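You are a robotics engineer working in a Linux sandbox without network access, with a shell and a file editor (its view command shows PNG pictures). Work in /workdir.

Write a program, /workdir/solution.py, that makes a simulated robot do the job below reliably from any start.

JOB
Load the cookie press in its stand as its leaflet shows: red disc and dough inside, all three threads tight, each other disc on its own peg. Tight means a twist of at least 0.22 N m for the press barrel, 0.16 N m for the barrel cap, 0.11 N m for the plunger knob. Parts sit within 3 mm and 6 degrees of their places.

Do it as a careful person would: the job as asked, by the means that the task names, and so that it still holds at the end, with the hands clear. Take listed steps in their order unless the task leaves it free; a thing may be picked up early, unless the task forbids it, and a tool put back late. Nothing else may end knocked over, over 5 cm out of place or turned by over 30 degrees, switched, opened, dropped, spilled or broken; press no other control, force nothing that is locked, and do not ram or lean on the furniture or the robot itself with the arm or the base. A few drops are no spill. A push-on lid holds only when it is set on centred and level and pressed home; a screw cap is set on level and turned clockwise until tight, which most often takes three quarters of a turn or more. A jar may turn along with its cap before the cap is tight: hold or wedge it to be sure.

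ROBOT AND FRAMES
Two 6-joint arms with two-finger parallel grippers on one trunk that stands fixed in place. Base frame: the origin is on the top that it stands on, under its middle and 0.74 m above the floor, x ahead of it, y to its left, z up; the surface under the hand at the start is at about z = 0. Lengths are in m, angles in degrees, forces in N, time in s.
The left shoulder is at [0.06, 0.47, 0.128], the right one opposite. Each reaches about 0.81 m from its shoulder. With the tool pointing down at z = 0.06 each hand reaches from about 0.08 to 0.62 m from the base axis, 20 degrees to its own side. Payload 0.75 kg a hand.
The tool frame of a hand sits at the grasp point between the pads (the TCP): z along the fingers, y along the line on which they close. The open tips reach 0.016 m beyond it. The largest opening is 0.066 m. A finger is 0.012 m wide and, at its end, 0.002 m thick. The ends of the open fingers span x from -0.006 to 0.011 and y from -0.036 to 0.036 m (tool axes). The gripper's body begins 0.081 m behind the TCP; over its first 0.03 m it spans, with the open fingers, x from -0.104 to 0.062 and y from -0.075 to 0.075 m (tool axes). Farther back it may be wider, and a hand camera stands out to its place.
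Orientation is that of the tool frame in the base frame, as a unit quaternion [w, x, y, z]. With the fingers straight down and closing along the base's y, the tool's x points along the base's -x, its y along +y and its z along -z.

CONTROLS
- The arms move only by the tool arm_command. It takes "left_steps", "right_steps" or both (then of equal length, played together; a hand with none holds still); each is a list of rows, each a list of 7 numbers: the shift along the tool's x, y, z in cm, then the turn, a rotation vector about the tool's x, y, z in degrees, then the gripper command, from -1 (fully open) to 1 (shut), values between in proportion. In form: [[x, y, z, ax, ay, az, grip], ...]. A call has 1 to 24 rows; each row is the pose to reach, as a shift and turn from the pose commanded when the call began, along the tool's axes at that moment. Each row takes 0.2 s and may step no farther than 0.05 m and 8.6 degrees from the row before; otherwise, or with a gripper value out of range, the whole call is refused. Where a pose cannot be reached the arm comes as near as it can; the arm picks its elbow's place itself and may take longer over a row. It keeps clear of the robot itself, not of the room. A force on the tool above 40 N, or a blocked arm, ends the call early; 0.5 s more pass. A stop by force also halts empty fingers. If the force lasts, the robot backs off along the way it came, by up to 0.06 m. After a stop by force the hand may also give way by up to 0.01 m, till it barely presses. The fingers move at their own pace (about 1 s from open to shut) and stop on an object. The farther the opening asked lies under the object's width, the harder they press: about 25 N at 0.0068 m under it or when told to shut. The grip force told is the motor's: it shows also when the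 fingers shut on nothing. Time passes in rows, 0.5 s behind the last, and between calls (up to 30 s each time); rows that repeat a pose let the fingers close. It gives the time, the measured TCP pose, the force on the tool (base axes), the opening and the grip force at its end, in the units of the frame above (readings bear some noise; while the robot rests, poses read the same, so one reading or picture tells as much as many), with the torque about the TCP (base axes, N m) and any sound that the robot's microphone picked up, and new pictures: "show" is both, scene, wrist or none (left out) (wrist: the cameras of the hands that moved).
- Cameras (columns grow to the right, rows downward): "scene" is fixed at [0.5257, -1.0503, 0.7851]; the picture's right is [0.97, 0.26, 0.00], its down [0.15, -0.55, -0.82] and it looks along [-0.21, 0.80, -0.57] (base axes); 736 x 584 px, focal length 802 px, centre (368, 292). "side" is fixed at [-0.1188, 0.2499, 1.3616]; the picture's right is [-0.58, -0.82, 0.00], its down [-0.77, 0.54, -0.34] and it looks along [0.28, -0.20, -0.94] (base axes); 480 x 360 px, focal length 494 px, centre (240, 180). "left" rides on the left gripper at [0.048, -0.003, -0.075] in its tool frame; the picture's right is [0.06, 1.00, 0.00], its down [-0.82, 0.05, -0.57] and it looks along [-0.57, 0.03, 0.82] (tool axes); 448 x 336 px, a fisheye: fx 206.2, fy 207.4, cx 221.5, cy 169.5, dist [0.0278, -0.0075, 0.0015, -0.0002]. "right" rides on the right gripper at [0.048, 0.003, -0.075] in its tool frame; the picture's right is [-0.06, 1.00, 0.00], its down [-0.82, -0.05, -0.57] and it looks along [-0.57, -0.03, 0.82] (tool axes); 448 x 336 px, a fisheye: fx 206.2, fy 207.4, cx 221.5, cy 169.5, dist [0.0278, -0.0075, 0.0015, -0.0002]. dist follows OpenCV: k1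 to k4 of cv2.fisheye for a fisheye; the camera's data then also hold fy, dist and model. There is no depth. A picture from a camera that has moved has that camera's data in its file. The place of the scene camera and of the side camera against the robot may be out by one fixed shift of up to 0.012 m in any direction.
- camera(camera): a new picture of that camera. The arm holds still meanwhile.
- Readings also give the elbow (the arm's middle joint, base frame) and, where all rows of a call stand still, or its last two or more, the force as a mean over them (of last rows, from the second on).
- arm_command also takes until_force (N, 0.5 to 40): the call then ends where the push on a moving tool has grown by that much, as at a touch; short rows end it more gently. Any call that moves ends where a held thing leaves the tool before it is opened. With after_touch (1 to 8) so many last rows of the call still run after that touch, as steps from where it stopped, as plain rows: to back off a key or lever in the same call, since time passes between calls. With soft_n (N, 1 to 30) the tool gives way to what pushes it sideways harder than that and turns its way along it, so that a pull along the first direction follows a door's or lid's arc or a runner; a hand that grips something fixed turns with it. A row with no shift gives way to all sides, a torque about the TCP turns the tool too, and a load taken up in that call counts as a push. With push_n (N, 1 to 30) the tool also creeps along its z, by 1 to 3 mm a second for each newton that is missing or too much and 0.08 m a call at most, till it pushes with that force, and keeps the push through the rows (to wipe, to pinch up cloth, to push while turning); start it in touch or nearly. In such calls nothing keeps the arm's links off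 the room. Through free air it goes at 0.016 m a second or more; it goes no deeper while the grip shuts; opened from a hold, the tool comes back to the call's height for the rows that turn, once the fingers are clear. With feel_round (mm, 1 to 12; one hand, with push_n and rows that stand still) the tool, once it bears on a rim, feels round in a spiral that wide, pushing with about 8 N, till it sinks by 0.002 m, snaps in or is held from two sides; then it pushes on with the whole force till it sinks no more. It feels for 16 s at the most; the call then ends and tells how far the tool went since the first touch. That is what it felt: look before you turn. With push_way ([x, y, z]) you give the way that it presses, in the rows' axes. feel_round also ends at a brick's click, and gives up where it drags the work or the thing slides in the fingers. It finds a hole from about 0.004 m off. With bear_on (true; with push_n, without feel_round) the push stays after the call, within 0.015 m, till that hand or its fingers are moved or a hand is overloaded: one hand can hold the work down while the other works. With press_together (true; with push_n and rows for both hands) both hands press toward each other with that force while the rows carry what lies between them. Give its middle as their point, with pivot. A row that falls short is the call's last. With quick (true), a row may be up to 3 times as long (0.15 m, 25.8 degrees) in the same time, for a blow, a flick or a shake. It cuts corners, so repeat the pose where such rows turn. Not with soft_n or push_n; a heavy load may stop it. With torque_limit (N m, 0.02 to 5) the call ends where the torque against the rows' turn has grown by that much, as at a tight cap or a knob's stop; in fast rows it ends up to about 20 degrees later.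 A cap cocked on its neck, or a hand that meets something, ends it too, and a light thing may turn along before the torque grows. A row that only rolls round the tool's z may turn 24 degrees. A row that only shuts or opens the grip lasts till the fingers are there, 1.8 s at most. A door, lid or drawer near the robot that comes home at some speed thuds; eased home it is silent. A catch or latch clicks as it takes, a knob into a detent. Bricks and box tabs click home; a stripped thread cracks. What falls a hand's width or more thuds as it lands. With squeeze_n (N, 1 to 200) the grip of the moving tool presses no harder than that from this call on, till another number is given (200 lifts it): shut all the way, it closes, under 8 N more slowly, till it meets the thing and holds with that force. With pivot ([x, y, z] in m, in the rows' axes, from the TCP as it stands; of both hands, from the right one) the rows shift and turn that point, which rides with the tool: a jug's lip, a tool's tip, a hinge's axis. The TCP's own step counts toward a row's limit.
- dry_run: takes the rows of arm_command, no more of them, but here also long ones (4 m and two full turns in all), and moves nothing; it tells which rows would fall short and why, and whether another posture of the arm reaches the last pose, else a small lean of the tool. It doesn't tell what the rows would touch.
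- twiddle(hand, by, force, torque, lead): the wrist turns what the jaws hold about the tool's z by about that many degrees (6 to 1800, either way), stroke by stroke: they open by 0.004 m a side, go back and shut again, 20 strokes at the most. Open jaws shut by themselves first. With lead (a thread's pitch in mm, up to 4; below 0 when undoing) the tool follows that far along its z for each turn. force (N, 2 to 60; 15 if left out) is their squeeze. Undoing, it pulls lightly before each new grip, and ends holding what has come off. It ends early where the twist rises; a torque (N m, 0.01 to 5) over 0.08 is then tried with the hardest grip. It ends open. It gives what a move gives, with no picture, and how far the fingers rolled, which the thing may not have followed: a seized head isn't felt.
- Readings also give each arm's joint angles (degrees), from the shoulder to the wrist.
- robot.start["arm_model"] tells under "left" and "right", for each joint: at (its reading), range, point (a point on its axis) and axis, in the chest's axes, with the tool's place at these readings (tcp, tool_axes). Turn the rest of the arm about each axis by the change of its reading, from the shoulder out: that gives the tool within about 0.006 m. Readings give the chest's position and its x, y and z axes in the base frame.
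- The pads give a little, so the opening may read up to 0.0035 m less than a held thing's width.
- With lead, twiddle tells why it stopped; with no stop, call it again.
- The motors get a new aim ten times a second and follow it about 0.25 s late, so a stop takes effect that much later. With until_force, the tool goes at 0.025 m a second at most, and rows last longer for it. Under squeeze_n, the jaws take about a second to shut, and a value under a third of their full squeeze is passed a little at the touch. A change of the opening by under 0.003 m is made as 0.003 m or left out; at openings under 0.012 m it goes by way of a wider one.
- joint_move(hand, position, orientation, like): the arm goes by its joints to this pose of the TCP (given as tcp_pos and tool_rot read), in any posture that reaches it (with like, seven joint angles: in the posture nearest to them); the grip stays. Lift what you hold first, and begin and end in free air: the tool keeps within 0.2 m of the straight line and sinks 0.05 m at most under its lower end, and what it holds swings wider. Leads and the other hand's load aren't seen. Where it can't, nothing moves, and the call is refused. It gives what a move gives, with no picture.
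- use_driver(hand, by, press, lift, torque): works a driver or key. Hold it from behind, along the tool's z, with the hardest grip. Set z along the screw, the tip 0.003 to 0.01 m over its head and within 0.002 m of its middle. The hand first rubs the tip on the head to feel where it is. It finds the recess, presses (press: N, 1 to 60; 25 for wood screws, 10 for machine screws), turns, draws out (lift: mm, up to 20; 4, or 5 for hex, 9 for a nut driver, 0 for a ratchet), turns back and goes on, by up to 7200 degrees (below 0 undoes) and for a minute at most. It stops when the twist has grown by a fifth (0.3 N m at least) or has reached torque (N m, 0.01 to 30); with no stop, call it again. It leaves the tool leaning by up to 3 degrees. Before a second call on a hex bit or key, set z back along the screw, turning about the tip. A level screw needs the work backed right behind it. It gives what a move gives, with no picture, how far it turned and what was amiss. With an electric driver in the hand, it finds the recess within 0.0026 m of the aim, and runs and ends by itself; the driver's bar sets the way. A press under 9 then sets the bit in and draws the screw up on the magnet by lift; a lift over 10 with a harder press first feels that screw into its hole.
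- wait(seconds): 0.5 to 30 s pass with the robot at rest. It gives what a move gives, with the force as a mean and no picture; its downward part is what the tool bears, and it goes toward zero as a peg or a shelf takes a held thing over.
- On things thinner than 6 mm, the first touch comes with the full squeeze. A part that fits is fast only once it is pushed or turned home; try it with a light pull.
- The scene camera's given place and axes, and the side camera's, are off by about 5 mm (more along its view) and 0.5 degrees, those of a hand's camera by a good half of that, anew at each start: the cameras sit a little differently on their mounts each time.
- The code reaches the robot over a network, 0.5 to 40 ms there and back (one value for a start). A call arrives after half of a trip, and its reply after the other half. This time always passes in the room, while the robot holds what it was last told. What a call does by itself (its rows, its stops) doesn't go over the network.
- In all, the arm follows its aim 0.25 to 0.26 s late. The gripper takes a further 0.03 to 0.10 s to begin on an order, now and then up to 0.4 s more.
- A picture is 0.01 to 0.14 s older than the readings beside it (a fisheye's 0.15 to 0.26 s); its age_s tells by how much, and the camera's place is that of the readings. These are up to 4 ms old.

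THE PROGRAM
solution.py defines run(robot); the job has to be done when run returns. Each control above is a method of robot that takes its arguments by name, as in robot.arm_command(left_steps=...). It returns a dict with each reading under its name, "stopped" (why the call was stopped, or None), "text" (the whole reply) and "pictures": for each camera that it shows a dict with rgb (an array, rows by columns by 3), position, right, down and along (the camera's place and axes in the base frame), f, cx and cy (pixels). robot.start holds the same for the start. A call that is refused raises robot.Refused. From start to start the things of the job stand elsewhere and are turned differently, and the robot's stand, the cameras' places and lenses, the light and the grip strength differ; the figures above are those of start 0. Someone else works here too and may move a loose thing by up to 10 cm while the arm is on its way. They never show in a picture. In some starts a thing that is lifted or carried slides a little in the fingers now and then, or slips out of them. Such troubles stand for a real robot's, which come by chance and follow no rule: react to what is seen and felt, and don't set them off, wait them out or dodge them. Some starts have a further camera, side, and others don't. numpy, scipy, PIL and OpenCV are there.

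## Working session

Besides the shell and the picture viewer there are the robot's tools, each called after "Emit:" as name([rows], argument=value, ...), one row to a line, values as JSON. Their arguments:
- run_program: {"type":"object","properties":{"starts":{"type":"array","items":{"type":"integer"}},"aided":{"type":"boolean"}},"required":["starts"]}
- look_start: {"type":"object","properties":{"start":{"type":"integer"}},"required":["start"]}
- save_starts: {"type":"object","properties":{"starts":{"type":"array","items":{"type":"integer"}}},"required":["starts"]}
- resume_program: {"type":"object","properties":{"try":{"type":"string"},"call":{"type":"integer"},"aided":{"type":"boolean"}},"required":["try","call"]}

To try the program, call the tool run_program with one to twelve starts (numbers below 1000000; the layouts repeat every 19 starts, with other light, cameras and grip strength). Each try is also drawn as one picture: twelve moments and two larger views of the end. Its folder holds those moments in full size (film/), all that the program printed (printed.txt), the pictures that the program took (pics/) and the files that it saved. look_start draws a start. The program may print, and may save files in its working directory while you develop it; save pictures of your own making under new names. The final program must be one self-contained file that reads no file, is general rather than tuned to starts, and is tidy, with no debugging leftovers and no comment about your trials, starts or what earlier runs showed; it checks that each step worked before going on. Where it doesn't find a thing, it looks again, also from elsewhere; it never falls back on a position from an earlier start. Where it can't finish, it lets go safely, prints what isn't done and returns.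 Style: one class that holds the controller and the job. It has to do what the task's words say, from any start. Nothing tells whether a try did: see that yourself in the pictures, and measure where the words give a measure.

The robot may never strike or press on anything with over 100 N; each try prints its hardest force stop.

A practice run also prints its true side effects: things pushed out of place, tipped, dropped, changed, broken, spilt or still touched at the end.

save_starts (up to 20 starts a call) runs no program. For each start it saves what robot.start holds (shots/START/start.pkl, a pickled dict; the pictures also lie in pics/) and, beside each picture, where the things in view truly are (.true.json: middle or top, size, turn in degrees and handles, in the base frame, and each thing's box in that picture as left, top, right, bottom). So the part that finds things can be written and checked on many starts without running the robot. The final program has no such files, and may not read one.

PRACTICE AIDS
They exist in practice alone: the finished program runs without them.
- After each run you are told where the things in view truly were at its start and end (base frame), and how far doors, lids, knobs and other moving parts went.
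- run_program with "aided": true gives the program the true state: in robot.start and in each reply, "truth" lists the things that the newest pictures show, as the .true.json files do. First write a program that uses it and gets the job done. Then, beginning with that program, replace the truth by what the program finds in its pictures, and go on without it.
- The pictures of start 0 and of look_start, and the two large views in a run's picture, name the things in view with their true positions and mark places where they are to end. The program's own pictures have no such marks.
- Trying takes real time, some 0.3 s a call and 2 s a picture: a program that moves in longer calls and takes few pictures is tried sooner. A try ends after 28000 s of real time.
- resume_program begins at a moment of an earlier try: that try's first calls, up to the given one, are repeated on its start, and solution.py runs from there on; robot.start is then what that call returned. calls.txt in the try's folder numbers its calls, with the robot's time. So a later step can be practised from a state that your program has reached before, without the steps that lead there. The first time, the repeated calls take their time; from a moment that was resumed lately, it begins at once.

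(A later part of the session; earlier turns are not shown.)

Emit:
run_program(starts=[57,58,59,60,61,62,63,64], aided=true)

```text
start 57: the program ran to its end; ended at 1464 s after 1144 calls; force stops 0; side effects: none; picture: runs/074_start57/film.png
truly, at the start (base frame, m): press stand middle [0.207, -0.053, 0.028], turned 155.0 degrees; nose ring middle [0.43, 0.34, 0.01], turned -38.0 degrees; blue disc middle [0.234, -0.242, 0.016], turned -112.0 degrees; red disc middle [0.302, -0.269, 0.016], turned -112.0 degrees; green disc middle [0.371, -0.297, 0.016], turned -112.0 degrees; yellow disc middle [0.44, -0.324, 0.016], turned -112.0 degrees; chilled dough log middle [0.257, 0.248, 0.034], turned -75.0 degrees; press plunger middle [0.138, 0.116, 0.045], turned 68.0 degrees; press barrel middle [0.481, 0.205, 0.026], turned -3.0 degrees; barrel cap middle [0.26, 0.122, 0.009], turned 176.0 degrees; plunger knob middle [0.39, 0.127, 0.016], turned -73.0 degrees; white saucer middle [0.257, 0.248, 0.007], turned -75.0 degrees; ribbed drainer middle [0.337, -0.283, 0.007], turned -112.0 degrees; press leaflet middle [0.634, -0.03, 0.133], turned -90.0 degrees
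truly, at the end (base frame, m): press stand middle [0.209, -0.055, 0.028], turned 155.0 degrees; nose ring middle [0.271, -0.084, 0.032], turned -102.0 degrees; blue disc middle [0.186, -0.079, 0.041], turned 103.0 degrees; red disc middle [0.271, -0.085, 0.028], turned -46.0 degrees; green disc middle [0.212, -0.022, 0.041], turned -17.0 degrees; yellow disc middle [0.141, -0.023, 0.041], turned 13.0 degrees; chilled dough log middle [0.272, -0.085, 0.061], turned 84.0 degrees; press plunger middle [0.271, -0.083, 0.136], turned -153.0 degrees; press barrel middle [0.271, -0.084, 0.081], turned -79.0 degrees; barrel cap middle [0.271, -0.084, 0.128], turned -40.0 degrees; plunger knob middle [0.271, -0.083, 0.185], turned 52.0 degrees; sugar bee middle [0.305, -0.58, 0.038], turned 0.0 degrees; sugar bee middle [0.253, -0.58, 0.038], turned 0.0 degrees; cake pillar middle [0.357, -0.58, 0.05], turned -90.0 degrees; ribbed drainer middle [0.337, -0.283, 0.007], turned -112.0 degrees; sugar bee middle [0.305, -0.635, 0.038], turned 0.0 degrees
REFUSED joint_move it found no way there; nothing moved {'position': [0.354, -0.062, 0.181], 'like': [59.557, 50.869, 0.0, 19.333, 4.585, 93.802, -16.
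REFUSED joint_move it found no way there; nothing moved {'position': [0.275, -0.069, 0.236], 'like': [66.406, 11.412, 0.0, 105.609, -18.767, -17.013, 
Trying again: the barrel's thread did not catch, so its other end goes down.
REFUSED joint_move it found no way there; nothing moved {'position': [0.385, 0.252, 0.226], 'like': [31.889, -3.641, 0.0, 96.048, 3.986, 72.762, 164.4
REFUSED joint_move it found no way there; nothing moved {'position': [0.41, 0.086, 0.216], 'like': [48.825, 3.877, 0.0, 100.547, -6.735, 27.403, 88.77
REFUSED joint_move it found no way there; nothing moved {'position': [0.275, -0.071, 0.236], 'like': [66.526, 11.645, 0.0, 105.241, -18.17, -16.751, 1
The cookie press is loaded.
  TRUTH ring [-0.4  0.1] z22 t0 y-102 | red [-0.9  1. ] z25 t0 y-46 | barrel [-0.4  0.1] z31 t0 y-79 | dough [-1.8  0.6] z31 t0 y84 | plunger [-0.  -0.8] z91 t0 y-153 | cap [-0.4  0.1] z119 t0 y-40 | knob [-0.  -0.8] z169 t0 y52 | blue [-1.3 -0.5] z38 t0 y103 | green [-0.8  0.8] z38 t0 y-17 | yellow [-0.8 -0.3] z38 t0 y13
real 2196 calls 1139 t 1463.6

start 58: the program ran to its end; ended at 1420 s after 1123 calls; force stops 0; side effects: none; picture: runs/074_start58/film.png
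truly, at the start (base frame, m): press stand middle [0.296, -0.085, 0.028], turned -144.0 degrees; nose ring middle [0.125, 0.127, 0.01], turned -96.0 degrees; blue disc middle [0.233, -0.29, 0.016], turned -97.0 degrees; red disc middle [0.306, -0.299, 0.016], turned -97.0 degrees; green disc middle [0.38, -0.308, 0.016], turned -97.0 degrees; yellow disc middle [0.453, -0.318, 0.016], turned -97.0 degrees; chilled dough log middle [0.228, 0.275, 0.034], turned -99.0 degrees; press plunger middle [0.484, -0.033, 0.045], turned 63.0 degrees; press barrel middle [0.449, 0.155, 0.026], turned 11.0 degrees; barrel cap middle [0.248, 0.104, 0.009], turned -51.0 degrees; plunger knob middle [0.489, -0.16, 0.016], turned -69.0 degrees; ribbed drainer middle [0.343, -0.304, 0.007], turned -97.0 degrees; white saucer middle [0.228, 0.275, 0.007], turned -99.0 degrees; press leaflet middle [0.634, -0.03, 0.133], turned -90.0 degrees; sugar bee middle [0.305, -0.58, 0.038], turned 0.0 degrees; sugar bee middle [0.253, -0.58, 0.038], turned 0.0 degrees
truly, at the end (base frame, m): press stand middle [0.302, -0.089, 0.028], turned -146.0 degrees; nose ring middle [0.358, -0.05, 0.032], turned -78.0 degrees; blue disc middle [0.311, -0.122, 0.041], turned 161.0 degrees; red disc middle [0.357, -0.051, 0.028], turned -67.0 degrees; green disc middle [0.274, -0.07, 0.041], turned 31.0 degrees; yellow disc middle [0.24, -0.13, 0.041], turned -50.0 degrees; chilled dough log middle [0.358, -0.052, 0.061], turned 79.0 degrees; press plunger middle [0.357, -0.05, 0.136], turned 55.0 degrees; press barrel middle [0.358, -0.05, 0.081], turned -59.0 degrees; barrel cap middle [0.358, -0.05, 0.128], turned 113.0 degrees; plunger knob middle [0.357, -0.05, 0.189], turned 113.0 degrees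; sugar bee middle [0.305, -0.58, 0.038], turned 0.0 degrees; sugar bee middle [0.253, -0.58, 0.038], turned 0.0 degrees; cake pillar middle [0.357, -0.58, 0.05], turned -90.0 degrees; ribbed drainer middle [0.343, -0.304, 0.007], turned -97.0 degrees; white saucer middle [0.228, 0.275, 0.007], turned -99.0 degrees
REFUSED joint_move it found no way there; nothing moved {'position': [0.24, -0.101, 0.181], 'like': [73.588, 50.667, 0.0, 19.247, -3.242, 96.45, 10.54
REFUSED joint_move it found no way there; nothing moved {'position': [0.362, -0.034, 0.228], 'like': [59.156, 12.6, 0.0, 103.151, 0.851, -11.268, -3.9
REFUSED joint_move it found no way there; nothing moved {'position': [0.236, -0.082, 0.221], 'like': [73.607, 46.505, 0.0, 19.256, -3.7, 100.631, 10.6
REFUSED joint_move it found no way there; nothing moved {'position': [0.359, -0.035, 0.228], 'like': [59.418, 12.541, 0.0, 103.236, 1.48, -11.288, -4.
Trying again: the barrel's thread did not catch, so its other end goes down.
REFUSED joint_move it found no way there; nothing moved {'position': [0.446, 0.118, 0.221], 'like': [37.386, 43.965, 0.0, 24.047, 14.18, 113.938, 79.6
REFUSED joint_move it found no way there; nothing moved {'position': [0.456, -0.004, 0.19], 'like': [48.439, 29.16, 0.0, 63.059, 6.783, 51.137, 38.027
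REFUSED joint_move it found no way there; nothing moved {'position': [0.473, 0.034, 0.182], 'like': [45.266, 50.667, 0.0, 19.247, 3.998, 95.863, -16.2
REFUSED joint_move it found no way there; nothing moved {'position': [0.354, -0.04, 0.228], 'like': [60.225, 12.921, 0.0, 102.855, 1.882, -11.591, -5.
REFUSED joint_move it found no way there; nothing moved {'position': [0.355, -0.04, 0.17], 'like': [49.339, 42.131, 0.0, 38.289, 17.085, 105.705, -111
REFUSED joint_move it found no way there; nothing moved {'position': [0.355, -0.04, 0.17], 'like': [49.339, 42.131, 0.0, 38.289, 17.085, 105.705, -111
REFUSED joint_move it found no way there; nothing moved {'position': [0.355, -0.04, 0.17], 'like': [49.339, 42.131, 0.0, 38.289, 17.085, 105.705, -111
  TRUTH ring [-0.2 -1. ] z22 t0 y-78 | red [ 1.2 -0.7] z25 t0 y-67 | barrel [-0.2 -1. ] z31 t0 y-59 | dough [0.9 0.6] z31 t0 y79 | plunger [ 0.6 -1.6] z91 t0 y55 | cap [-0.2 -1. ] z119 t0 y113 | knob [ 0.6 -1.6] z174 t0 y113 | blue [-1.   0.4] z38 t0 y161 | green [0.6 0.6] z38 t0 y31 | yellow [-1.7 -0.7] z38 t0 y-50
real 2110 calls 1110 t 1419.6

start 59: the program ran to its end; ended at 1520 s after 1158 calls; force stops 0; side effects: none; picture: runs/074_start59/film.png
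truly, at the start (base frame, m): press stand middle [0.312, 0.003, 0.028], turned -91.0 degrees; nose ring middle [0.168, -0.015, 0.01], turned -60.0 degrees; blue disc middle [0.245, -0.319, 0.016], turned -77.0 degrees; red disc middle [0.317, -0.303, 0.016], turned -77.0 degrees; green disc middle [0.389, -0.286, 0.016], turned -77.0 degrees; yellow disc middle [0.462, -0.269, 0.016], turned -77.0 degrees; chilled dough log middle [0.275, 0.29, 0.034], turned -90.0 degrees; press plunger middle [0.22, 0.41, 0.045], turned 17.0 degrees; press barrel middle [0.283, 0.188, 0.026], turned 44.0 degrees; barrel cap middle [0.168, 0.119, 0.009], turned 169.0 degrees; plunger knob middle [0.391, 0.309, 0.016], turned 86.0 degrees; white saucer middle [0.275, 0.29, 0.007], turned -90.0 degrees; ribbed drainer middle [0.353, -0.294, 0.007], turned -77.0 degrees; press leaflet middle [0.634, 0.02, 0.133], turned -90.0 degrees
truly, at the end (base frame, m): press stand middle [0.314, -0.001, 0.028], turned -92.0 degrees; nose ring middle [0.315, 0.066, 0.032], turned -53.0 degrees; blue disc middle [0.348, -0.014, 0.041], turned -153.0 degrees; red disc middle [0.316, 0.066, 0.028], turned -50.0 degrees; green disc middle [0.283, -0.013, 0.041], turned 102.0 degrees; yellow disc middle [0.311, -0.079, 0.041], turned -48.0 degrees; chilled dough log middle [0.313, 0.067, 0.061], turned -116.0 degrees; press plunger middle [0.315, 0.066, 0.136], turned -52.0 degrees; press barrel middle [0.315, 0.066, 0.081], turned -80.0 degrees; barrel cap middle [0.315, 0.066, 0.128], turned 1.0 degrees; plunger knob middle [0.315, 0.066, 0.185], turned -152.0 degrees; sugar bee middle [0.253, -0.53, 0.038], turned 0.0 degrees; sugar bee middle [0.305, -0.53, 0.038], turned 0.0 degrees;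 cake pillar middle [0.357, -0.53, 0.05], turned -90.0 degrees; sugar bee middle [0.253, -0.585, 0.038], turned 0.0 degrees; sugar bee middle [0.305, -0.585, 0.038], turned 0.0 degrees
REFUSED joint_move it found no way there; nothing moved {'position': [0.31, 0.079, 0.227], 'like': [55.694, -7.76, 0.0, 131.114, -10.818, -21.656, 7.7
Trying again: the barrel's thread did not catch, so its other end goes down.
REFUSED joint_move it found no way there; nothing moved {'position': [0.386, 0.214, 0.217], 'like': [37.311, 1.575, 0.0, 91.312, 1.931, 73.42, 171.217
REFUSED joint_move it found no way there; nothing moved {'position': [0.394, 0.128, 0.196], 'like': [46.339, -1.999, 0.0, 110.666, -3.947, 24.98, 89.1
REFUSED joint_move it found no way there; nothing moved {'position': [0.31, 0.079, 0.227], 'like': [55.415, -7.788, 0.0, 131.116, -12.225, -21.761, 8.
The cookie press is loaded.
  TRUTH ring [ 1.  -1.3] z22 t0 y-53 | red [ 1.  -0.3] z25 t0 y-50 | barrel [ 1.  -1.3] z31 t0 y-80 | dough [ 0.1 -3.4] z31 t0 y-116 | plunger [ 1.  -1.3] z91 t0 y-52 | cap [ 1.  -1.3] z119 t0 y1 | knob [ 1.  -1.3] z169 t0 y-152 | blue [-0.2  2.4] z38 t0 y-153 | green [1.1 1.4] z38 t0 y102 | yellow [ 2.1 -0.3] z38 t0 y-48
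real 2262 calls 1154 t 1520.4

start 60: the program ran to its end; ended at 1487 s after 1153 calls; force stops 0; side effects: none; picture: runs/074_start60/film.png
truly, at the start (base frame, m): press stand middle [0.303, -0.02, 0.028], turned -92.0 degrees; nose ring middle [0.159, 0.016, 0.01], turned 44.0 degrees; blue disc middle [0.202, -0.26, 0.016], turned -97.0 degrees; red disc middle [0.276, -0.269, 0.016], turned -97.0 degrees; green disc middle [0.349, -0.278, 0.016], turned -97.0 degrees; yellow disc middle [0.423, -0.287, 0.016], turned -97.0 degrees; chilled dough log middle [0.212, 0.29, 0.034], turned -88.0 degrees; press plunger middle [0.37, 0.175, 0.045], turned 158.0 degrees; press barrel middle [0.479, 0.101, 0.026], turned -125.0 degrees; barrel cap middle [0.339, 0.345, 0.009], turned 74.0 degrees; plunger knob middle [0.43, -0.022, 0.016], turned 68.0 degrees; ribbed drainer middle [0.313, -0.274, 0.007], turned -97.0 degrees; white saucer middle [0.212, 0.29, 0.007], turned -88.0 degrees; press leaflet middle [0.634, 0.02, 0.133], turned -90.0 degrees; cake pillar middle [0.357, -0.53, 0.05], turned -90.0 degrees; sugar bee middle [0.305, -0.53, 0.038], turned 0.0 degrees
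truly, at the end (base frame, m): press stand middle [0.306, -0.025, 0.028], turned -93.0 degrees; nose ring middle [0.309, 0.042, 0.032], turned 49.0 degrees; blue disc middle [0.337, -0.037, 0.041], turned -145.0 degrees; red disc middle [0.311, 0.042, 0.028], turned -60.0 degrees; green disc middle [0.273, -0.034, 0.041], turned 94.0 degrees; yellow disc middle [0.301, -0.101, 0.041], turned -55.0 degrees; chilled dough log middle [0.308, 0.041, 0.061], turned -114.0 degrees; press plunger middle [0.31, 0.042, 0.136], turned -61.0 degrees; press barrel middle [0.309, 0.042, 0.081], turned -61.0 degrees; barrel cap middle [0.309, 0.042, 0.128], turned -126.0 degrees; plunger knob middle [0.31, 0.042, 0.185], turned -118.0 degrees; sugar bee middle [0.305, -0.53, 0.038], turned 0.0 degrees; sugar bee middle [0.253, -0.53, 0.038], turned 0.0 degrees; cake pillar middle [0.357, -0.53, 0.05], turned -90.0 degrees; sugar bee middle [0.305, -0.585, 0.038], turned 0.0 degrees; sugar bee middle [0.253, -0.585, 0.038], turned 0.0 degrees
REFUSED joint_move it found no way there; nothing moved {'position': [0.228, -0.027, 0.19], 'like': [71.363, 37.165, 0.0, 41.644, -0.023, 100.77, 11.0
REFUSED joint_move it found no way there; nothing moved {'position': [0.31, 0.057, 0.219], 'like': [58.673, -4.201, 0.0, 127.147, -1.168, -18.608, 0.3
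Trying again: the barrel's thread did not catch, so its other end goes down.
REFUSED joint_move it found no way there; nothing moved {'position': [0.157, 0.084, 0.216], 'like': [73.648, 0.204, 0.0, 92.913, 4.659, 76.105, 161.76
REFUSED joint_move it found no way there; nothing moved {'position': [0.248, 0.034, 0.188], 'like': [66.332, -1.222, 0.0, 109.908, 1.669, 27.714, 81.1
REFUSED joint_move it found no way there; nothing moved {'position': [0.31, 0.059, 0.219], 'like': [58.464, -4.484, 0.0, 127.403, -1.77, -18.472, 0.50
REFUSED joint_move it found no way there; nothing moved {'position': [0.311, 0.046, 0.173], 'like': [52.956, 50.209, 0.0, 27.171, 34.043, 100.086, -83
REFUSED joint_move it found no way there; nothing moved {'position': [0.318, 0.062, 0.165], 'like': [59.021, 35.077, 0.0, 53.661, 16.048, 71.457, -41.
REFUSED joint_move it found no way there; nothing moved {'position': [0.316, 0.057, 0.169], 'like': [62.054, 27.528, 0.0, 66.916, 7.041, 57.142, -20.0
REFUSED joint_move it found no way there; nothing moved {'position': [0.311, 0.046, 0.171], 'like': [53.038, 50.109, 0.0, 27.792, 33.984, 99.615, -84.
The cookie press is loaded.
  TRUTH ring [ 0.9 -0.5] z22 t0 y49 | red [0.8 1.5] z25 t0 y-60 | barrel [ 0.9 -0.5] z31 t0 y-61 | dough [ 2.  -1.5] z31 t0 y-114 | plunger [0.9 0.5] z91 t0 y-61 | cap [ 0.9 -0.5] z119 t0 y-126 | knob [0.9 0.5] z169 t0 y-118 | blue [-1.6 -0.4] z38 t0 y-145 | green [-1.3 -0.5] z38 t0 y94 | yellow [ 0.2 -1. ] z38 t0 y-55
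real 2281 calls 1144 t 1486.8

start 61: the program ran to its end; ended at 1510 s after 1146 calls; force stops 0; side effects: none; picture: runs/074_start61/film.png
truly, at the start (base frame, m): press stand middle [0.31, 0.03, 0.028], turned -90.0 degrees; nose ring middle [0.139, 0.027, 0.01], turned -38.0 degrees; blue disc middle [0.225, -0.264, 0.016], turned -82.0 degrees; red disc middle [0.299, -0.254, 0.016], turned -82.0 degrees; green disc middle [0.372, -0.244, 0.016], turned -82.0 degrees; yellow disc middle [0.445, -0.235, 0.016], turned -82.0 degrees; chilled dough log middle [0.298, 0.379, 0.034], turned -55.0 degrees; press plunger middle [0.428, -0.031, 0.045], turned 177.0 degrees; press barrel middle [0.465, 0.359, 0.026], turned 113.0 degrees; barrel cap middle [0.292, 0.252, 0.009], turned 76.0 degrees; plunger knob middle [0.108, 0.221, 0.016], turned -19.0 degrees; white saucer middle [0.298, 0.379, 0.007], turned -55.0 degrees; ribbed drainer middle [0.335, -0.249, 0.007], turned -82.0 degrees; press leaflet middle [0.604, 0.065, 0.133], turned -87.0 degrees; cake pillar middle [0.357, -0.48, 0.05], turned -90.0 degrees; sugar bee middle [0.305, -0.48, 0.038], turned 0.0 degrees
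truly, at the end (base frame, m): press stand middle [0.314, 0.028, 0.028], turned -91.0 degrees; nose ring middle [0.315, 0.095, 0.032], turned -27.0 degrees; blue disc middle [0.347, 0.016, 0.041], turned -143.0 degrees; red disc middle [0.315, 0.096, 0.028], turned -58.0 degrees; green disc middle [0.282, 0.017, 0.041], turned 97.0 degrees; yellow disc middle [0.312, -0.048, 0.041], turned -54.0 degrees; chilled dough log middle [0.313, 0.095, 0.061], turned -119.0 degrees; press plunger middle [0.315, 0.094, 0.136], turned -27.0 degrees; press barrel middle [0.315, 0.095, 0.081], turned -76.0 degrees; barrel cap middle [0.315, 0.095, 0.128], turned -125.0 degrees; plunger knob middle [0.315, 0.094, 0.185], turned -56.0 degrees; sugar bee middle [0.253, -0.48, 0.038], turned 0.0 degrees; sugar bee middle [0.305, -0.48, 0.038], turned 0.0 degrees; cake pillar middle [0.357, -0.48, 0.05], turned -90.0 degrees; sugar bee middle [0.253, -0.535, 0.038], turned 0.0 degrees; sugar bee middle [0.305, -0.535, 0.038], turned 0.0 degrees
REFUSED joint_move it found no way there; nothing moved {'position': [0.313, 0.106, 0.222], 'like': [52.819, -11.256, 0.0, 135.126, -14.119, -21.512, 
Trying again: the barrel's thread did not catch, so its other end goes down.
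REFUSED joint_move it found no way there; nothing moved {'position': [0.156, 0.107, 0.216], 'like': [73.315, -5.005, 0.0, 99.157, 3.557, 73.385, 164.1
REFUSED joint_move it found no way there; nothing moved {'position': [0.269, 0.077, 0.193], 'like': [62.986, -7.434, 0.0, 116.861, -4.841, 25.267, 87.
REFUSED joint_move it found no way there; nothing moved {'position': [0.315, 0.105, 0.222], 'like': [52.799, -11.016, 0.0, 134.684, -14.208, -21.087, 
The cookie press is loaded.
  TRUTH ring [ 1.  -0.2] z22 t0 y-27 | red [-0.  -0.2] z25 t0 y-58 | barrel [ 1.  -0.2] z31 t0 y-76 | dough [ 1.  -2.2] z31 t0 y-119 | plunger [ 2.  -0.2] z91 t0 y-27 | cap [ 1.  -0.2] z119 t0 y-125 | knob [ 2.  -0.2] z169 t0 y-56 | blue [-0.6  1.2] z38 t0 y-143 | green [-0.4  0.2] z38 t0 y97 | yellow [ 0.  -0.7] z38 t0 y-54
real 2348 calls 1142 t 1509.5

start 62: the program ran to its end; ended at 1825 s after 1421 calls; force stops 0; side effects: none; picture: runs/074_start62/film.png
truly, at the start (base frame, m): press stand middle [0.297, -0.053, 0.028], turned -95.0 degrees; nose ring middle [0.449, 0.263, 0.01], turned -160.0 degrees; blue disc middle [0.212, -0.289, 0.016], turned -89.0 degrees; red disc middle [0.286, -0.288, 0.016], turned -89.0 degrees; green disc middle [0.36, -0.286, 0.016], turned -89.0 degrees; yellow disc middle [0.434, -0.284, 0.016], turned -89.0 degrees; chilled dough log middle [0.232, 0.307, 0.034], turned -70.0 degrees; press plunger middle [0.367, 0.38, 0.045], turned -3.0 degrees; press barrel middle [0.127, 0.042, 0.026], turned -98.0 degrees; barrel cap middle [0.438, -0.09, 0.009], turned -146.0 degrees; plunger knob middle [0.428, 0.092, 0.016], turned 14.0 degrees; ribbed drainer middle [0.323, -0.287, 0.007], turned -89.0 degrees; white saucer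 middle [0.232, 0.307, 0.007], turned -70.0 degrees; press leaflet middle [0.612, 0.062, 0.133], turned -89.0 degrees; sugar bee middle [0.305, -0.53, 0.038], turned 0.0 degrees; cake pillar middle [0.357, -0.53, 0.05], turned -90.0 degrees
truly, at the end (base frame, m): press stand middle [0.294, -0.06, 0.028], turned -94.0 degrees; nose ring middle [0.298, 0.007, 0.032], turned 138.0 degrees; blue disc middle [0.325, -0.073, 0.041], turned -153.0 degrees; red disc middle [0.298, 0.008, 0.028], turned -66.0 degrees; green disc middle [0.263, -0.07, 0.041], turned 83.0 degrees; yellow disc middle [0.289, -0.137, 0.041], turned -67.0 degrees; chilled dough log middle [0.3, 0.007, 0.061], turned -101.0 degrees; press plunger middle [0.298, 0.006, 0.136], turned 79.0 degrees; press barrel middle [0.298, 0.007, 0.081], turned -68.0 degrees; barrel cap middle [0.298, 0.007, 0.128], turned 24.0 degrees; plunger knob middle [0.298, 0.006, 0.185], turned 135.0 degrees; sugar bee middle [0.305, -0.53, 0.038], turned 0.0 degrees; sugar bee middle [0.253, -0.53, 0.038], turned 0.0 degrees; cake pillar middle [0.357, -0.53, 0.05], turned -90.0 degrees; sugar bee middle [0.305, -0.585, 0.038], turned 0.0 degrees; sugar bee middle [0.253, -0.585, 0.038], turned 0.0 degrees
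REFUSED joint_move it found no way there; nothing moved {'position': [0.296, 0.019, 0.219], 'like': [63.056, 0.329, 0.0, 121.836, 5.915, -18.025, -2.7
REFUSED joint_move it found no way there; nothing moved {'position': [0.389, 0.058, 0.217], 'like': [51.475, 46.195, 0.0, 19.461, -0.328, 115.419, -6.
REFUSED joint_move it found no way there; nothing moved {'position': [0.296, 0.023, 0.219], 'like': [63.05, 2.036, 0.0, 125.746, 4.478, -31.125, -1.05
Trying again: the plunger part slipped from the fingers.
The cookie press is loaded.
  TRUTH ring [ 0.9 -0.7] z22 t0 y138 | red [-0.1 -0.8] z25 t0 y-66 | barrel [ 0.9 -0.7] z31 t0 y-68 | dough [0.7 1.3] z31 t0 y-101 | plunger [ 1.9 -0.6] z91 t0 y79 | cap [ 0.9 -0.7] z119 t0 y24 | knob [ 1.9 -0.6] z169 t0 y135 | blue [-1.2 -0.2] z38 t0 y-153 | green [0.1 1.8] z38 t0 y83 | yellow [1.2 0.4] z38 t0 y-67
real 2706 calls 1418 t 1824.5

start 63: the program ran to its end; ended at 2160 s after 1763 calls; force stops 0; side effects: none; picture: runs/074_start63/film.png
truly, at the start (base frame, m): press stand middle [0.321, -0.058, 0.028], turned 16.0 degrees; nose ring middle [0.04, 0.137, 0.01], turned 18.0 degrees; blue disc middle [0.088, -0.23, 0.016], turned -97.0 degrees; red disc middle [0.161, -0.239, 0.016], turned -97.0 degrees; green disc middle [0.235, -0.248, 0.016], turned -97.0 degrees; yellow disc middle [0.308, -0.256, 0.016], turned -97.0 degrees; chilled dough log middle [0.241, 0.235, 0.034], turned -85.0 degrees; press plunger middle [0.418, 0.241, 0.045], turned -28.0 degrees; press barrel middle [0.222, 0.378, 0.026], turned -125.0 degrees; barrel cap middle [0.381, 0.114, 0.009], turned -34.0 degrees; plunger knob middle [0.113, -0.035, 0.016], turned -75.0 degrees; ribbed drainer middle [0.198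, -0.243, 0.007], turned -97.0 degrees; white saucer middle [0.241, 0.235, 0.007], turned -85.0 degrees; press leaflet middle [0.576, -0.017, 0.133], turned -90.0 degrees
truly, at the end (base frame, m): press stand middle [0.318, -0.067, 0.028], turned 19.0 degrees; nose ring middle [0.253, -0.088, 0.032], turned 11.0 degrees; blue disc middle [0.319, -0.032, 0.041], turned -33.0 degrees; red disc middle [0.254, -0.089, 0.028], turned -49.0 degrees; green disc middle [0.34, -0.092, 0.041], turned -152.0 degrees; yellow disc middle [0.391, -0.042, 0.041], turned -62.0 degrees; chilled dough log middle [0.252, -0.088, 0.061], turned -110.0 degrees; press plunger middle [0.253, -0.088, 0.136], turned 82.0 degrees; press barrel middle [0.253, -0.088, 0.081], turned -99.0 degrees; barrel cap middle [0.253, -0.088, 0.128], turned 101.0 degrees; plunger knob middle [0.253, -0.088, 0.185], turned 52.0 degrees; cake pillar middle [0.307, -0.58, 0.05], turned -90.0 degrees; sugar bee middle [0.255, -0.58, 0.038], turned 0.0 degrees; sugar bee middle [0.203, -0.58, 0.038], turned 0.0 degrees; cake pillar middle [0.307, -0.635, 0.05], turned -90.0 degrees; sugar bee middle [0.255, -0.635, 0.038], turned 0.0 degrees
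Trying again: the ring part does not sit in its place.
Trying again: the red part does not go into its place.
REFUSED joint_move it found no way there; nothing moved {'position': [0.258, -0.074, 0.23], 'like': [67.73, 15.778, 0.0, 110.798, -10.376, -39.352, 5.
REFUSED joint_move it found no way there; nothing moved {'position': [0.165, -0.106, 0.22], 'like': [80.165, 46.837, 0.0, 18.945, -1.433, 99.167, 4.21
REFUSED joint_move it found no way there; nothing moved {'position': [0.258, -0.073, 0.27], 'like': [67.594, 16.136, 0.0, 109.468, -9.127, -49.012, 3.
REFUSED joint_move it found no way there; nothing moved {'position': [0.258, -0.073, 0.27], 'like': [67.594, 16.136, 0.0, 109.468, -9.127, -49.012, 3.
REFUSED joint_move it found no way there; nothing moved {'position': [0.258, -0.073, 0.27], 'like': [67.594, 16.136, 0.0, 109.468, -9.127, -49.012, 3.
Trying again: the barrel's thread did not catch, so its other end goes down.
REFUSED joint_move it found no way there; nothing moved {'position': [0.213, 0.078, 0.258], 'like': [71.262, 25.899, 0.0, 49.124, -6.229, 120.542, 159
REFUSED joint_move it found no way there; nothing moved {'position': [0.284, -0.087, 0.185], 'like': [69.588, 21.901, 0.0, 78.822, -7.776, 35.729, 81.
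REFUSED joint_move it found no way there; nothing moved {'position': [0.285, -0.086, 0.185], 'like': [69.588, 21.901, 0.0, 78.822, -8.226, 35.729, 81.
The cookie press is loaded.
  TRUTH ring [-0.3  1.3] z22 t0 y11 | red [0.3 0. ] z25 t0 y-49 | barrel [-0.3  1.3] z31 t0 y-99 | dough [-1.2  1.6] z31 t0 y-110 | plunger [-0.3  1.3] z91 t0 y82 | cap [-0.3  1.3] z119 t0 y101 | knob [-0.3  1.3] z169 t0 y52 | blue [0.3 0.8] z38 t0 y-33 | green [0.7 1.2] z38 t0 y-152 | yellow [ 1.2 -0.1] z38 t0 y-62
real 3277 calls 1755 t 2160.2

start 64: the program ran to its end; ended at 1714 s after 1348 calls; force stops 0; side effects: none; picture: runs/074_start64/film.png
truly, at the start (base frame, m): press stand middle [0.373, 0.019, 0.028], turned -170.0 degrees; nose ring middle [0.271, 0.182, 0.01], turned -169.0 degrees; blue disc middle [0.236, -0.232, 0.016], turned -84.0 degrees; red disc middle [0.31, -0.224, 0.016], turned -84.0 degrees; green disc middle [0.383, -0.216, 0.016], turned -84.0 degrees; yellow disc middle [0.457, -0.207, 0.016], turned -84.0 degrees; chilled dough log middle [0.249, 0.329, 0.034], turned -88.0 degrees; press plunger middle [0.485, 0.272, 0.045], turned -108.0 degrees; press barrel middle [0.137, -0.009, 0.026], turned -109.0 degrees; barrel cap middle [0.457, 0.16, 0.009], turned 68.0 degrees; plunger knob middle [0.4, -0.107, 0.016], turned -96.0 degrees; ribbed drainer middle [0.347, -0.22, 0.007], turned -84.0 degrees; white saucer middle [0.249, 0.329, 0.007], turned -88.0 degrees; press leaflet middle [0.618, 0.012, 0.133], turned -89.0 degrees; cake pillar middle [0.357, -0.53, 0.05], turned -90.0 degrees; sugar bee middle [0.305, -0.53, 0.038], turned 0.0 degrees
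truly, at the end (base frame, m): press stand middle [0.376, 0.017, 0.028], turned -171.0 degrees; nose ring middle [0.443, 0.027, 0.032], turned 179.0 degrees; blue disc middle [0.367, -0.017, 0.041], turned 136.0 degrees; red disc middle [0.445, 0.027, 0.028], turned -3.0 degrees; green disc middle [0.358, 0.047, 0.041], turned -73.0 degrees; yellow disc middle [0.301, 0.005, 0.041], turned -74.0 degrees; chilled dough log middle [0.443, 0.025, 0.061], turned -89.0 degrees; press plunger middle [0.444, 0.027, 0.136], turned 15.0 degrees; press barrel middle [0.443, 0.027, 0.081], turned -70.0 degrees; barrel cap middle [0.443, 0.027, 0.128], turned -137.0 degrees; plunger knob middle [0.444, 0.027, 0.185], turned 52.0 degrees; sugar bee middle [0.253, -0.53, 0.038], turned 0.0 degrees; sugar bee middle [0.305, -0.53, 0.038], turned 0.0 degrees; cake pillar middle [0.357, -0.53, 0.05], turned -90.0 degrees; sugar bee middle [0.253, -0.585, 0.038], turned 0.0 degrees; sugar bee middle [0.305, -0.585, 0.038], turned 0.0 degrees
Trying again: the right hand cannot bring the red part to its place.
The cookie press is loaded.
  TRUTH ring [0.3 0.6] z22 t0 y179 | red [-1.7  0.9] z25 t0 y-3 | barrel [0.3 0.6] z31 t0 y-70 | dough [0.6 2.6] z31 t0 y-89 | plunger [-0.7  0.8] z91 t0 y15 | cap [0.3 0.6] z119 t0 y-137 | knob [-0.7  0.8] z169 t0 y52 | blue [2.2 0.2] z38 t0 y136 | green [ 1.1 -0.4] z38 t0 y-73 | yellow [-0.   0.1] z38 t0 y-74
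real 2652 calls 1348 t 1714.1
```

```bash
cd /workdir && sed -n '/checkpoint cap_tight/,/checkpoint knob_tight/p' runs/074_start58/log.txt | grep -v REFUSED | cut -c1-260 | head -120
```

```text
== checkpoint cap_tight call 703 t=911.7
 plan knob 0.27 right lean 30
   [710] sight knob 0.97/53 0.97/53 err [-0.6 -8.   0.1] tilt 0.0
   [713] sight knob 0.13/58 0.17/56 err None tilt None
 plan knob 0.53 right lean 20
   [725] sight knob 0.90/54 0.90/54 err [-0.6 -5.6 -0.2] tilt 0.0
   [728] sight knob 0.92/52 0.91/52 err [-1.  -5.6  0.3] tilt 0.0
   [735] held knob 0.91/52 0.95/40 change [-0.1 -1.  -1.3] 0.5 err [-2.2 -6.4  1.8] foot 59.3 tilt 0.7 0 F [1.0, 0.5, -2.0]
   [740] stand True 0.96/28 0.96/28 err [ 1.5 -3.1 -0.1] -0.5
   [740] sight cap 0.91/91 0.91/91 err [ 2.5 -4.6 -0.9] tilt 0.1
   [740] rod 0.92/12 [-0.1 -0.3 -0. ] err [ 1.3 -4.8 -0.1]
   [746] held knob 0.92/12 0.88/40 change [0.3 0.2 0.4] 0.2 err [ 0.5 -5.2  1.6] foot 195.1 tilt 0.6 1 F [2.1, 4.0, 0.6]
   [746] moved? False 1.00/30 [-0.  -0.6 -0. ]
   [746] rod 0.75/12 [-0.2  0.1 -0. ] err [ 1.2 -4.7 -0.1]
   [755] held knob 0.75/12 0.85/41 change [-0.3 -0.4  0.1] 1.4 err [ 1.  -5.6  0.9] foot 176.4 tilt 0.4 0 F [1.6, 2.9, 3.7]
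   FOOT knob 176.4 true [0.175, 0.206] tilt 0 rel [  0.   0. 159.] ring 0.022 0
   [760] rod 0.92/12 [-1.   0.6 -0. ] err [  1.2  -4.1 -13.1]
   [763] rod 0.75/12 [ 2.5 -1.4 -0. ] err [  1.7  -4.5 -12.1]
   [772] stand True 1.00/33 1.00/33 err [ 1.6 -4.2 -0.1] -0.7
   [772] seated? knob True 0.97/58[-1.1  0.6  1.1]t0.1 0.97/59[-1.   0.5  1.1]t0.8
  TRUTH ring [-1.3  0.9] z22 t0 y-77 | red [-0.5  0.4] z25 t0 y-66 | barrel [-1.3  0.9] z31 t0 y-58 | dough [-0.8  1.8] z31 t0 y77 | plunger [-1.3  0.9] z91 t0 y75 | cap [-1.3  0.9] z119 t0 y114 | knob [-1.3  0.9] z177 t0 y-54
== checkpoint knob call 773 t=989.0
 plan screw knob 3.5 right lean 12 stroke 170 holder [-41.  61.  37. -84.  94.  99.] lean 85
   [779] stand True 0.88/95 0.88/95 err [ 1.3 -2.  -0.2] -0.9
   [779] sight cap 0.90/92 0.90/92 err [ 1.5 -4.  -1.6] tilt 0.2
   [798] sight cap 0.67/56 0.67/56 err [ 0.2 -3.6 -1. ] tilt 0.2
   [808] stroke 170 False wind run Fz -0.3 Mz 0.04 gf 32.2 33.4  TRUTH knob [-0.5  0.4] z176 t0 y136 | plunger [-0.5  0.4] z91 t0 y74
   [813] sight cap 0.62/59 0.62/59 err [ 1.5 -3.4 -0.7] tilt 0.1
   [822] stroke 170 False wind run Fz -0.4 Mz 0.02 gf 33.0 33.5  TRUTH knob [-1.9  0.1] z176 t0 y-34 | plunger [-1.9  0.1] z91 t0 y76
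   [827] sight cap 0.66/57 0.66/57 err [ 1.2 -3.9 -1. ] tilt 0.2
   [836] stroke 170 False wind run Fz 0.0 Mz 0.06 gf 32.7 32.8  TRUTH knob [-0.2 -1. ] z175 t0 y156 | plunger [-0.2 -1. ] z91 t0 y76
   [841] sight cap 0.62/58 0.62/58 err [ 0.3 -3.6 -1.2] tilt 0.1
   [853] stroke 170 False wind run Fz -0.2 Mz 0.03 gf 33.7 33.2  TRUTH knob [-1.6 -1.3] z174 t0 y-14 | plunger [-1.6 -1.3] z91 t0 y70
   [858] sight cap 0.57/57 0.57/57 err [ 0.3 -3.8 -0.9] tilt 0.1
   [868 arm_command t=1142.6] stopped in row 5 (right hand): the torque grew by the amount asked; the commanded pose is now the measured one
   [870] stroke 23 True wind run Fz 0.3 Mz -0.09 gf 32.7 33.1  TRUTH knob [-1.3  0.9] z174 t0 y-37 | plunger [-1.3  0.9] z91 t0 y68
   [875] sight cap 0.60/58 0.60/58 err [ 0.1 -4.1 -1.2] tilt 0.2
   wind knob True M [12, 28, 32] H [11, 19, 29] F [3]
   [885] stroke 9 True wind wind Fz 3.0 Mz 0.32 gf 33.0 33.3  TRUTH knob [-1.1 -0.5] z174 t0 y-48 | plunger [-1.1 -0.5] z91 t0 y66
   [890] sight cap 0.60/57 0.60/57 err [ 0.4 -3.7 -0.7] tilt 0.1
   wind knob False M [2, 5, 1, 1, 4, 0, 3, -2, 11, 22, 26, 4, 4, 1, 2, 4, 1, 2, -2, 2, 11, 14, 16, 0, 1, 0] H [14, 16, 5, 6, 6] F [2, 5, 6, 10, 6, 8, 10, 9, 14]
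   [923] stroke 100 False wind push Fz 13.8 Mz 0.0 gf 32.8 33.3  TRUTH knob [ 1.2 -0.7] z174 t0 y-149 | plunger [ 1.2 -0.7] z91 t0 y59
   [928] sight cap 0.61/57 0.61/57 err [ 1.1 -4.3 -1.1] tilt 0.1
   wind knob False M [5, 4, 5, 4, 7, 0, 6, 5, 4, 4, 2, -1, 3, -1, 5, -1, 0, 1, -1, 5, 5, 1, 2, 0, 3, 3] H [5, 3, 1, 6, 6] F [2, 5, 6, 12, 12, 12, 12, 9, 9]
   [961] stroke 100 False wind push Fz 13.5 Mz 0.03 gf 27.0 33.0  TRUTH knob [ 1.2 -0.7] z174 t0 y113 | plunger [ 1.2 -0.7] z91 t0 y55
   [974] stand True 1.00/34 1.00/34 err [ 0.7 -4.9 -0.1] -0.7
   [974] seated? knob False 0.94/57[-3.6  1.4  4.7]t0.1 0.95/59[-3.2  0.8  4.8]t2.1
   [977] stand True 1.00/35 1.00/35 err [-0.1 -4.4 -0. ] -1.0
   [977] seated? knob True 0.96/57[-2.9  1.9  3.7]t0.1 0.97/58[-2.6  1.4  3.6]t2.1
  TRUTH ring [ 0.6 -1.6] z22 t0 y-78 | red [ 2.  -1.3] z25 t0 y-67 | barrel [ 0.6 -1.6] z31 t0 y-59 | dough [0.9 0.6] z31 t0 y79 | plunger [ 1.2 -0.7] z91 t0 y55 | cap [ 0.6 -1.6] z119 t0 y113 | knob [ 1.2 -0.7] z174 t0 y113
== checkpoint knob_tight call 978 t=1263.9
```

```bash
cd /workdir && for s in 57 58 59 60 61 62 63 64; do echo "== $s"; grep -E "FOOT (ring|red|barrel)|caught\?|Trying|seated\? (red|barrel)" runs/074_start$s/log.txt | cut -c1-170; done
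```

```text
== 57
   FOOT ring 22.3 true [0.022, 0.042] tilt 0 rel [0. 0. 0.] ring 0.022 0
   FOOT red 41.5 true [0.039, 0.048] tilt 3 rel [ 1.  1. 12.] ring 0.022 0
   [214] seated? red True red [-1.3  1.9] z25 t0 y-35
   FOOT barrel 30.5 true [0.031, 0.131] tilt 180 rel [ 1.  0. 49.] ring 0.022 0
   [258] caught? False 0.45/76 0.99/72 0.32/76 [28.9, 31.6, 42.3] barrel [-1.8  0.6] z31 t180 y105
Trying again: the barrel's thread did not catch, so its other end goes down.
   FOOT barrel 34.9 true [0.035, 0.136] tilt 0 rel [ 0.  0. 54.] ring 0.022 0
   [320] caught? True 1.00/74 1.00/72 0.38/76 [35.2, 35.0, 44.5] barrel [-1.3  0.7] z35 t0 y113
   [327] seated? barrel True 1.00/68[-0.1  0.8 -0.2]t0.1 1.00/68[-0.   0.5 -1.2]t0.5
   [453] seated? barrel True 1.00/69[-0.8  0.7  0.2]t0.1 1.00/69[-0.6  0.6  0.1]t0.3
== 58
   FOOT ring 23.5 true [0.022, 0.042] tilt 0 rel [0. 0. 0.] ring 0.022 0
   FOOT red 41.9 true [0.038, 0.048] tilt 3 rel [ 1.  0. 11.] ring 0.022 0
   [215] seated? red True red [-1.6 -0.1] z25 t0 y-63
   FOOT barrel 29.9 true [0.031, 0.131] tilt 180 rel [ 0. -1. 49.] ring 0.022 0
   [283] caught? False 0.25/76 1.00/75 0.23/76 [37.6, 27.8, 41.9] barrel [0.9 1.8] z31 t180 y120
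Trying again: the barrel's thread did not catch, so its other end goes down.
   FOOT barrel 34.8 true [0.035, 0.136] tilt 0 rel [ 0.  0. 54.] ring 0.022 0
   [342] caught? True 1.00/76 1.00/76 0.32/76 [34.4, 34.2, 45.5] barrel [ 0.3 -0.2] z35 t0 y131
   [349] seated? barrel True 1.00/68[-0.2  0.2 -0.2]t0.0 1.00/68[-0.1  0.  -0.9]t0.3
   [473] seated? barrel True 1.00/67[-0.8  0.1  0.4]t0.2 1.00/67[-0.5  0.1 -0.1]t0.4
== 59
   FOOT ring 22.9 true [0.022, 0.044] tilt 1 rel [0. 0. 0.] ring 0.022 1
   FOOT red 40.7 true [0.039, 0.047] tilt 2 rel [-1.  1. 11.] ring 0.022 0
   [207] seated? red True red [-0.  -0.2] z25 t0 y-44
   FOOT barrel 31.6 true [0.031, 0.131] tilt 180 rel [ 0.  0. 49.] ring 0.022 0
   [250] caught? False 0.28/76 1.00/72 0.26/74 [31.4, 30.3, 41.7] barrel [2.  1.8] z31 t180 y119
Trying again: the barrel's thread did not catch, so its other end goes down.
   FOOT barrel 35.8 true [0.035, 0.136] tilt 0 rel [ 0.  0. 53.] ring 0.022 0
   [314] caught? True 1.00/73 1.00/73 0.38/76 [34.9, 34.8, 43.6] barrel [0.9 0.7] z35 t0 y108
   [321] seated? barrel True 1.00/68[-0.2  0.3 -0.5]t0.1 1.00/68[-0.   0.4 -0.6]t0.1
   [453] seated? barrel True 1.00/67[-1.7  0.8  0.1]t0.3 1.00/67[-1.4  0.6  0.3]t0.5
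== 60
   FOOT ring 22.9 true [0.022, 0.043] tilt 1 rel [0. 0. 0.] ring 0.022 1
   FOOT red 41.0 true [0.039, 0.047] tilt 2 rel [ 1.  1. 11.] ring 0.022 0
   [203] seated? red True red [0.9 1.7] z25 t0 y-52
   FOOT barrel 31.3 true [0.031, 0.131] tilt 180 rel [ 0. -1. 49.] ring 0.022 0
   [248] caught? False 0.18/75 1.00/72 0.20/75 [33.6, 29.1, 42.8] barrel [1.9 1.7] z31 t180 y120
Trying again: the barrel's thread did not catch, so its other end goes down.
   FOOT barrel 35.9 true [0.035, 0.136] tilt 0 rel [ 0.  0. 53.] ring 0.022 0
   [305] caught? True 1.00/72 1.00/72 0.24/72 [34.8, 34.5, 45.2] barrel [ 0.9 -0.5] z35 t0 y128
   [312] seated? barrel True 1.00/71[ 0.   0.5 -0.7]t0.1 1.00/72[ 0.2  0.4 -1.3]t0.3
   [450] seated? barrel True 0.99/68[-0.9  0.1  0.1]t0.2 0.99/68[-0.5  0.  -0.5]t0.5
== 61
   FOOT ring 23.1 true [0.022, 0.043] tilt 1 rel [0. 0. 0.] ring 0.022 1
   FOOT red 40.9 true [0.039, 0.049] tilt 4 rel [ 0.  1. 12.] ring 0.022 0
   [211] seated? red True red [1. 1.] z25 t0 y-52
   FOOT barrel 31.6 true [0.031, 0.131] tilt 180 rel [ 1.  0. 49.] ring 0.022 0
   [259] caught? False 0.53/76 1.00/76 0.30/76 [30.1, 30.9, 40.0] barrel [2.  0.8] z31 t180 y120
Trying again: the barrel's thread did not catch, so its other end goes down.
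   FOOT barrel 35.8 true [0.035, 0.136] tilt 0 rel [ 0.  0. 53.] ring 0.022 0
   [320] caught? True 1.00/76 1.00/76 0.32/76 [34.7, 34.5, 43.7] barrel [1.  0.8] z35 t0 y112
   [327] seated? barrel True 1.00/72[-0.   0.4 -0.5]t0.0 1.00/72[ 0.   0.2 -1.2]t0.3
   [455] seated? barrel True 1.00/68[-1.9  0.7  0.1]t0.2 1.00/68[-1.7  0.5  0.2]t0.4
== 62
   FOOT ring 23.4 true [0.022, 0.043] tilt 0 rel [0. 0. 0.] ring 0.022 0
   FOOT red 42.8 true [0.04, 0.049] tilt 3 rel [ 1.  2. 13.] ring 0.022 0
   FOOT red 42.5 true [0.04, 0.048] tilt 2 rel [ 0.  2. 12.] ring 0.022 0
   FOOT red 42.6 true [0.04, 0.049] tilt 2 rel [ 2.  3. 13.] ring 0.022 0
   FOOT red 42.8 true [0.039, 0.05] tilt 3 rel [-1.  2. 13.] ring 0.022 0
   FOOT red 42.8 true [0.04, 0.05] tilt 3 rel [ 1.  3. 13.] ring 0.022 0
   FOOT red 42.9 true [0.04, 0.049] tilt 3 rel [ 1.  3. 13.] ring 0.022 0
   FOOT red 43.1 true [0.041, 0.049] tilt 1 rel [ 1.  6. 13.] ring 0.022 0
   FOOT red 43.2 true [0.04, 0.05] tilt 2 rel [ 0.  0. 13.] ring 0.022 0
   FOOT red 42.6 true [0.042, 0.048] tilt 1 rel [-1.  2. 13.] ring 0.022 0
   FOOT red 42.4 true [0.041, 0.048] tilt 1 rel [ 1.  1. 13.] ring 0.022 0
   [429] seated? red False red [-2.2  1.1] z19 t26 y-63
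   [432] seated? red True red [-2.2  1.1] z19 t26 y-63
   FOOT barrel 40.3 true [0.037, 0.143] tilt 6 rel [ 2. -3. 58.] ring 0.022 0
   FOOT barrel 35.6 true [0.035, 0.136] tilt 0 rel [ 0.  0. 53.] ring 0.022 0
   [505] caught? True 1.00/75 1.00/75 0.36/74 [35.0, 34.7, 47.4] barrel [-0.2 -0.9] z35 t0 y129
   [512] seated? barrel True 1.00/71[ 0.1  0.3 -0.5]t0.0 1.00/71[ 0.1  0.3 -0.5]t0.1
   [635] seated? barrel True 0.97/70[0.2 0.8 0.6]t0.1 0.99/70[0.2 0.5 1.3]t0.4
Trying again: the plunger part slipped from the fingers.
== 63
   FOOT ring 26.2 true [0.024, 0.051] tilt 5 rel [0. 0. 0.] ring 0.024 5
Trying again: the ring part does not sit in its place.
   FOOT ring 22.6 true [0.022, 0.045] tilt 2 rel [0. 0. 0.] ring 0.022 2
   FOOT red 43.4 true [0.041, 0.05] tilt 2 rel [ 0.  3. 13.] ring 0.022 0
   FOOT red 43.3 true [0.041, 0.05] tilt 3 rel [ 0.  4. 13.] ring 0.022 0
   FOOT red 43.4 true [0.041, 0.05] tilt 3 rel [ 1.  3. 13.] ring 0.022 0
   FOOT red 43.1 true [0.041, 0.05] tilt 2 rel [ 1.  2. 13.] ring 0.022 0
   FOOT red 43.2 true [0.041, 0.05] tilt 2 rel [ 0.  3. 13.] ring 0.022 0
   FOOT red 43.9 true [0.041, 0.05] tilt 3 rel [ 2.  2. 14.] ring 0.022 0
   FOOT red 43.4 true [0.04, 0.05] tilt 3 rel [ 1.  4. 13.] ring 0.022 0
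   FOOT red 43.9 true [0.041, 0.05] tilt 3 rel [ 0.  0. 14.] ring 0.022 0
   FOOT red 43.1 true [0.041, 0.05] tilt 2 rel [-1.  4. 13.] ring 0.022 0
   FOOT red 44.3 true [0.041, 0.051] tilt 3 rel [ 2.  2. 14.] ring 0.022 0
   FOOT red 44.0 true [0.041, 0.051] tilt 3 rel [ 3.  3. 14.] ring 0.022 0
   FOOT red 42.9 true [0.04, 0.05] tilt 3 rel [ 0.  3. 13.] ring 0.022 0
Trying again: the red part does not go into its place.
   FOOT red 42.6 true [0.04, 0.05] tilt 4 rel [ 2.  3. 13.] ring 0.022 0
   FOOT red 43.3 true [0.04, 0.05] tilt 3 rel [ 2.  2. 13.] ring 0.022 0
   FOOT red 43.0 true [0.04, 0.05] tilt 3 rel [ 1.  3. 13.] ring 0.022 0
   FOOT red 43.3 true [0.041, 0.049] tilt 2 rel [ 0.  1. 13.] ring 0.022 0
   FOOT red 42.5 true [0.04, 0.049] tilt 3 rel [ 0.  2. 13.] ring 0.022 0
   FOOT red 43.2 true [0.04, 0.05] tilt 4 rel [ 2.  3. 13.] ring 0.022 0
   FOOT red 43.1 true [0.04, 0.05] tilt 3 rel [ 1.  4. 13.] ring 0.022 0
   FOOT red 43.1 true [0.04, 0.05] tilt 3 rel [ 1.  2. 13.] ring 0.022 0
   FOOT red 42.4 true [0.04, 0.049] tilt 2 rel [ 0.  3. 13.] ring 0.022 0
   [738] seated? red True red [1.9 3.6] z17 t29 y-42
   FOOT barrel 43.6 true [0.041, 0.145] tilt 175 rel [ 3.  1. 61.] ring 0.022 0
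   FOOT barrel 43.1 true [0.041, 0.145] tilt 175 rel [ 2.  1. 61.] ring 0.022 0
   FOOT barrel 45.1 true [0.043, 0.148] tilt 175 rel [ 1. -4. 63.] ring 0.022 1
   FOOT barrel 30.3 true [0.031, 0.133] tilt 178 rel [-1. -1. 50.] ring 0.022 0
   [850] caught? False 0.30/76 0.99/72 0.25/73 [29.0, 30.9, 43.9] barrel [-0.  -0.9] z31 t178 y112
Trying again: the barrel's thread did not catch, so its other end goes down.
   FOOT barrel 36.0 true [0.035, 0.136] tilt 0 rel [ 0.  0. 53.] ring 0.022 0
   [910] caught? True 1.00/73 1.00/72 0.36/73 [34.8, 34.5, 45.9] barrel [0.3 0. ] z35 t0 y89
   [917] seated? barrel True 1.00/68[-0.3  0.4 -0.9]t0.1 1.00/69[-0.2  0.1 -1.9]t0.4
   [1036] seated? barrel True 0.99/69[-0.9  0.4 -0.3]t0.1 0.99/69[-0.8  0.4 -0.7]t0.2
== 64
   FOOT ring 26.7 true [0.024, 0.048] tilt 4 rel [0. 0. 0.] ring 0.024 4
   FOOT ring 22.1 true [0.021, 0.046] tilt 3 rel [0. 0. 0.] ring 0.021 3
Trying again: the right hand cannot bring the red part to its place.
   FOOT red 39.9 true [0.039, 0.046] tilt 1 rel [ 0.  1. 10.] ring 0.022 0
   [265] seated? red True red [-0.4 -2.2] z25 t0 y22
   FOOT barrel 34.1 true [0.035, 0.136] tilt 0 rel [ 0.  0. 54.] ring 0.022 0
   [334] caught? True 1.00/78 0.54/76 0.27/77 [34.5, 36.9, 45.0] barrel [0.1 0.8] z35 t0 y130
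   [341] seated? barrel True 1.00/69[-0.3  0.2 -0.5]t0.1 1.00/69[-0.3 -0.  -1. ]t0.3
   [475] seated? barrel True 1.00/68[-0.2  1.3 -0.3]t0.2 1.00/69[-0.   0.8 -1.7]t0.7
```

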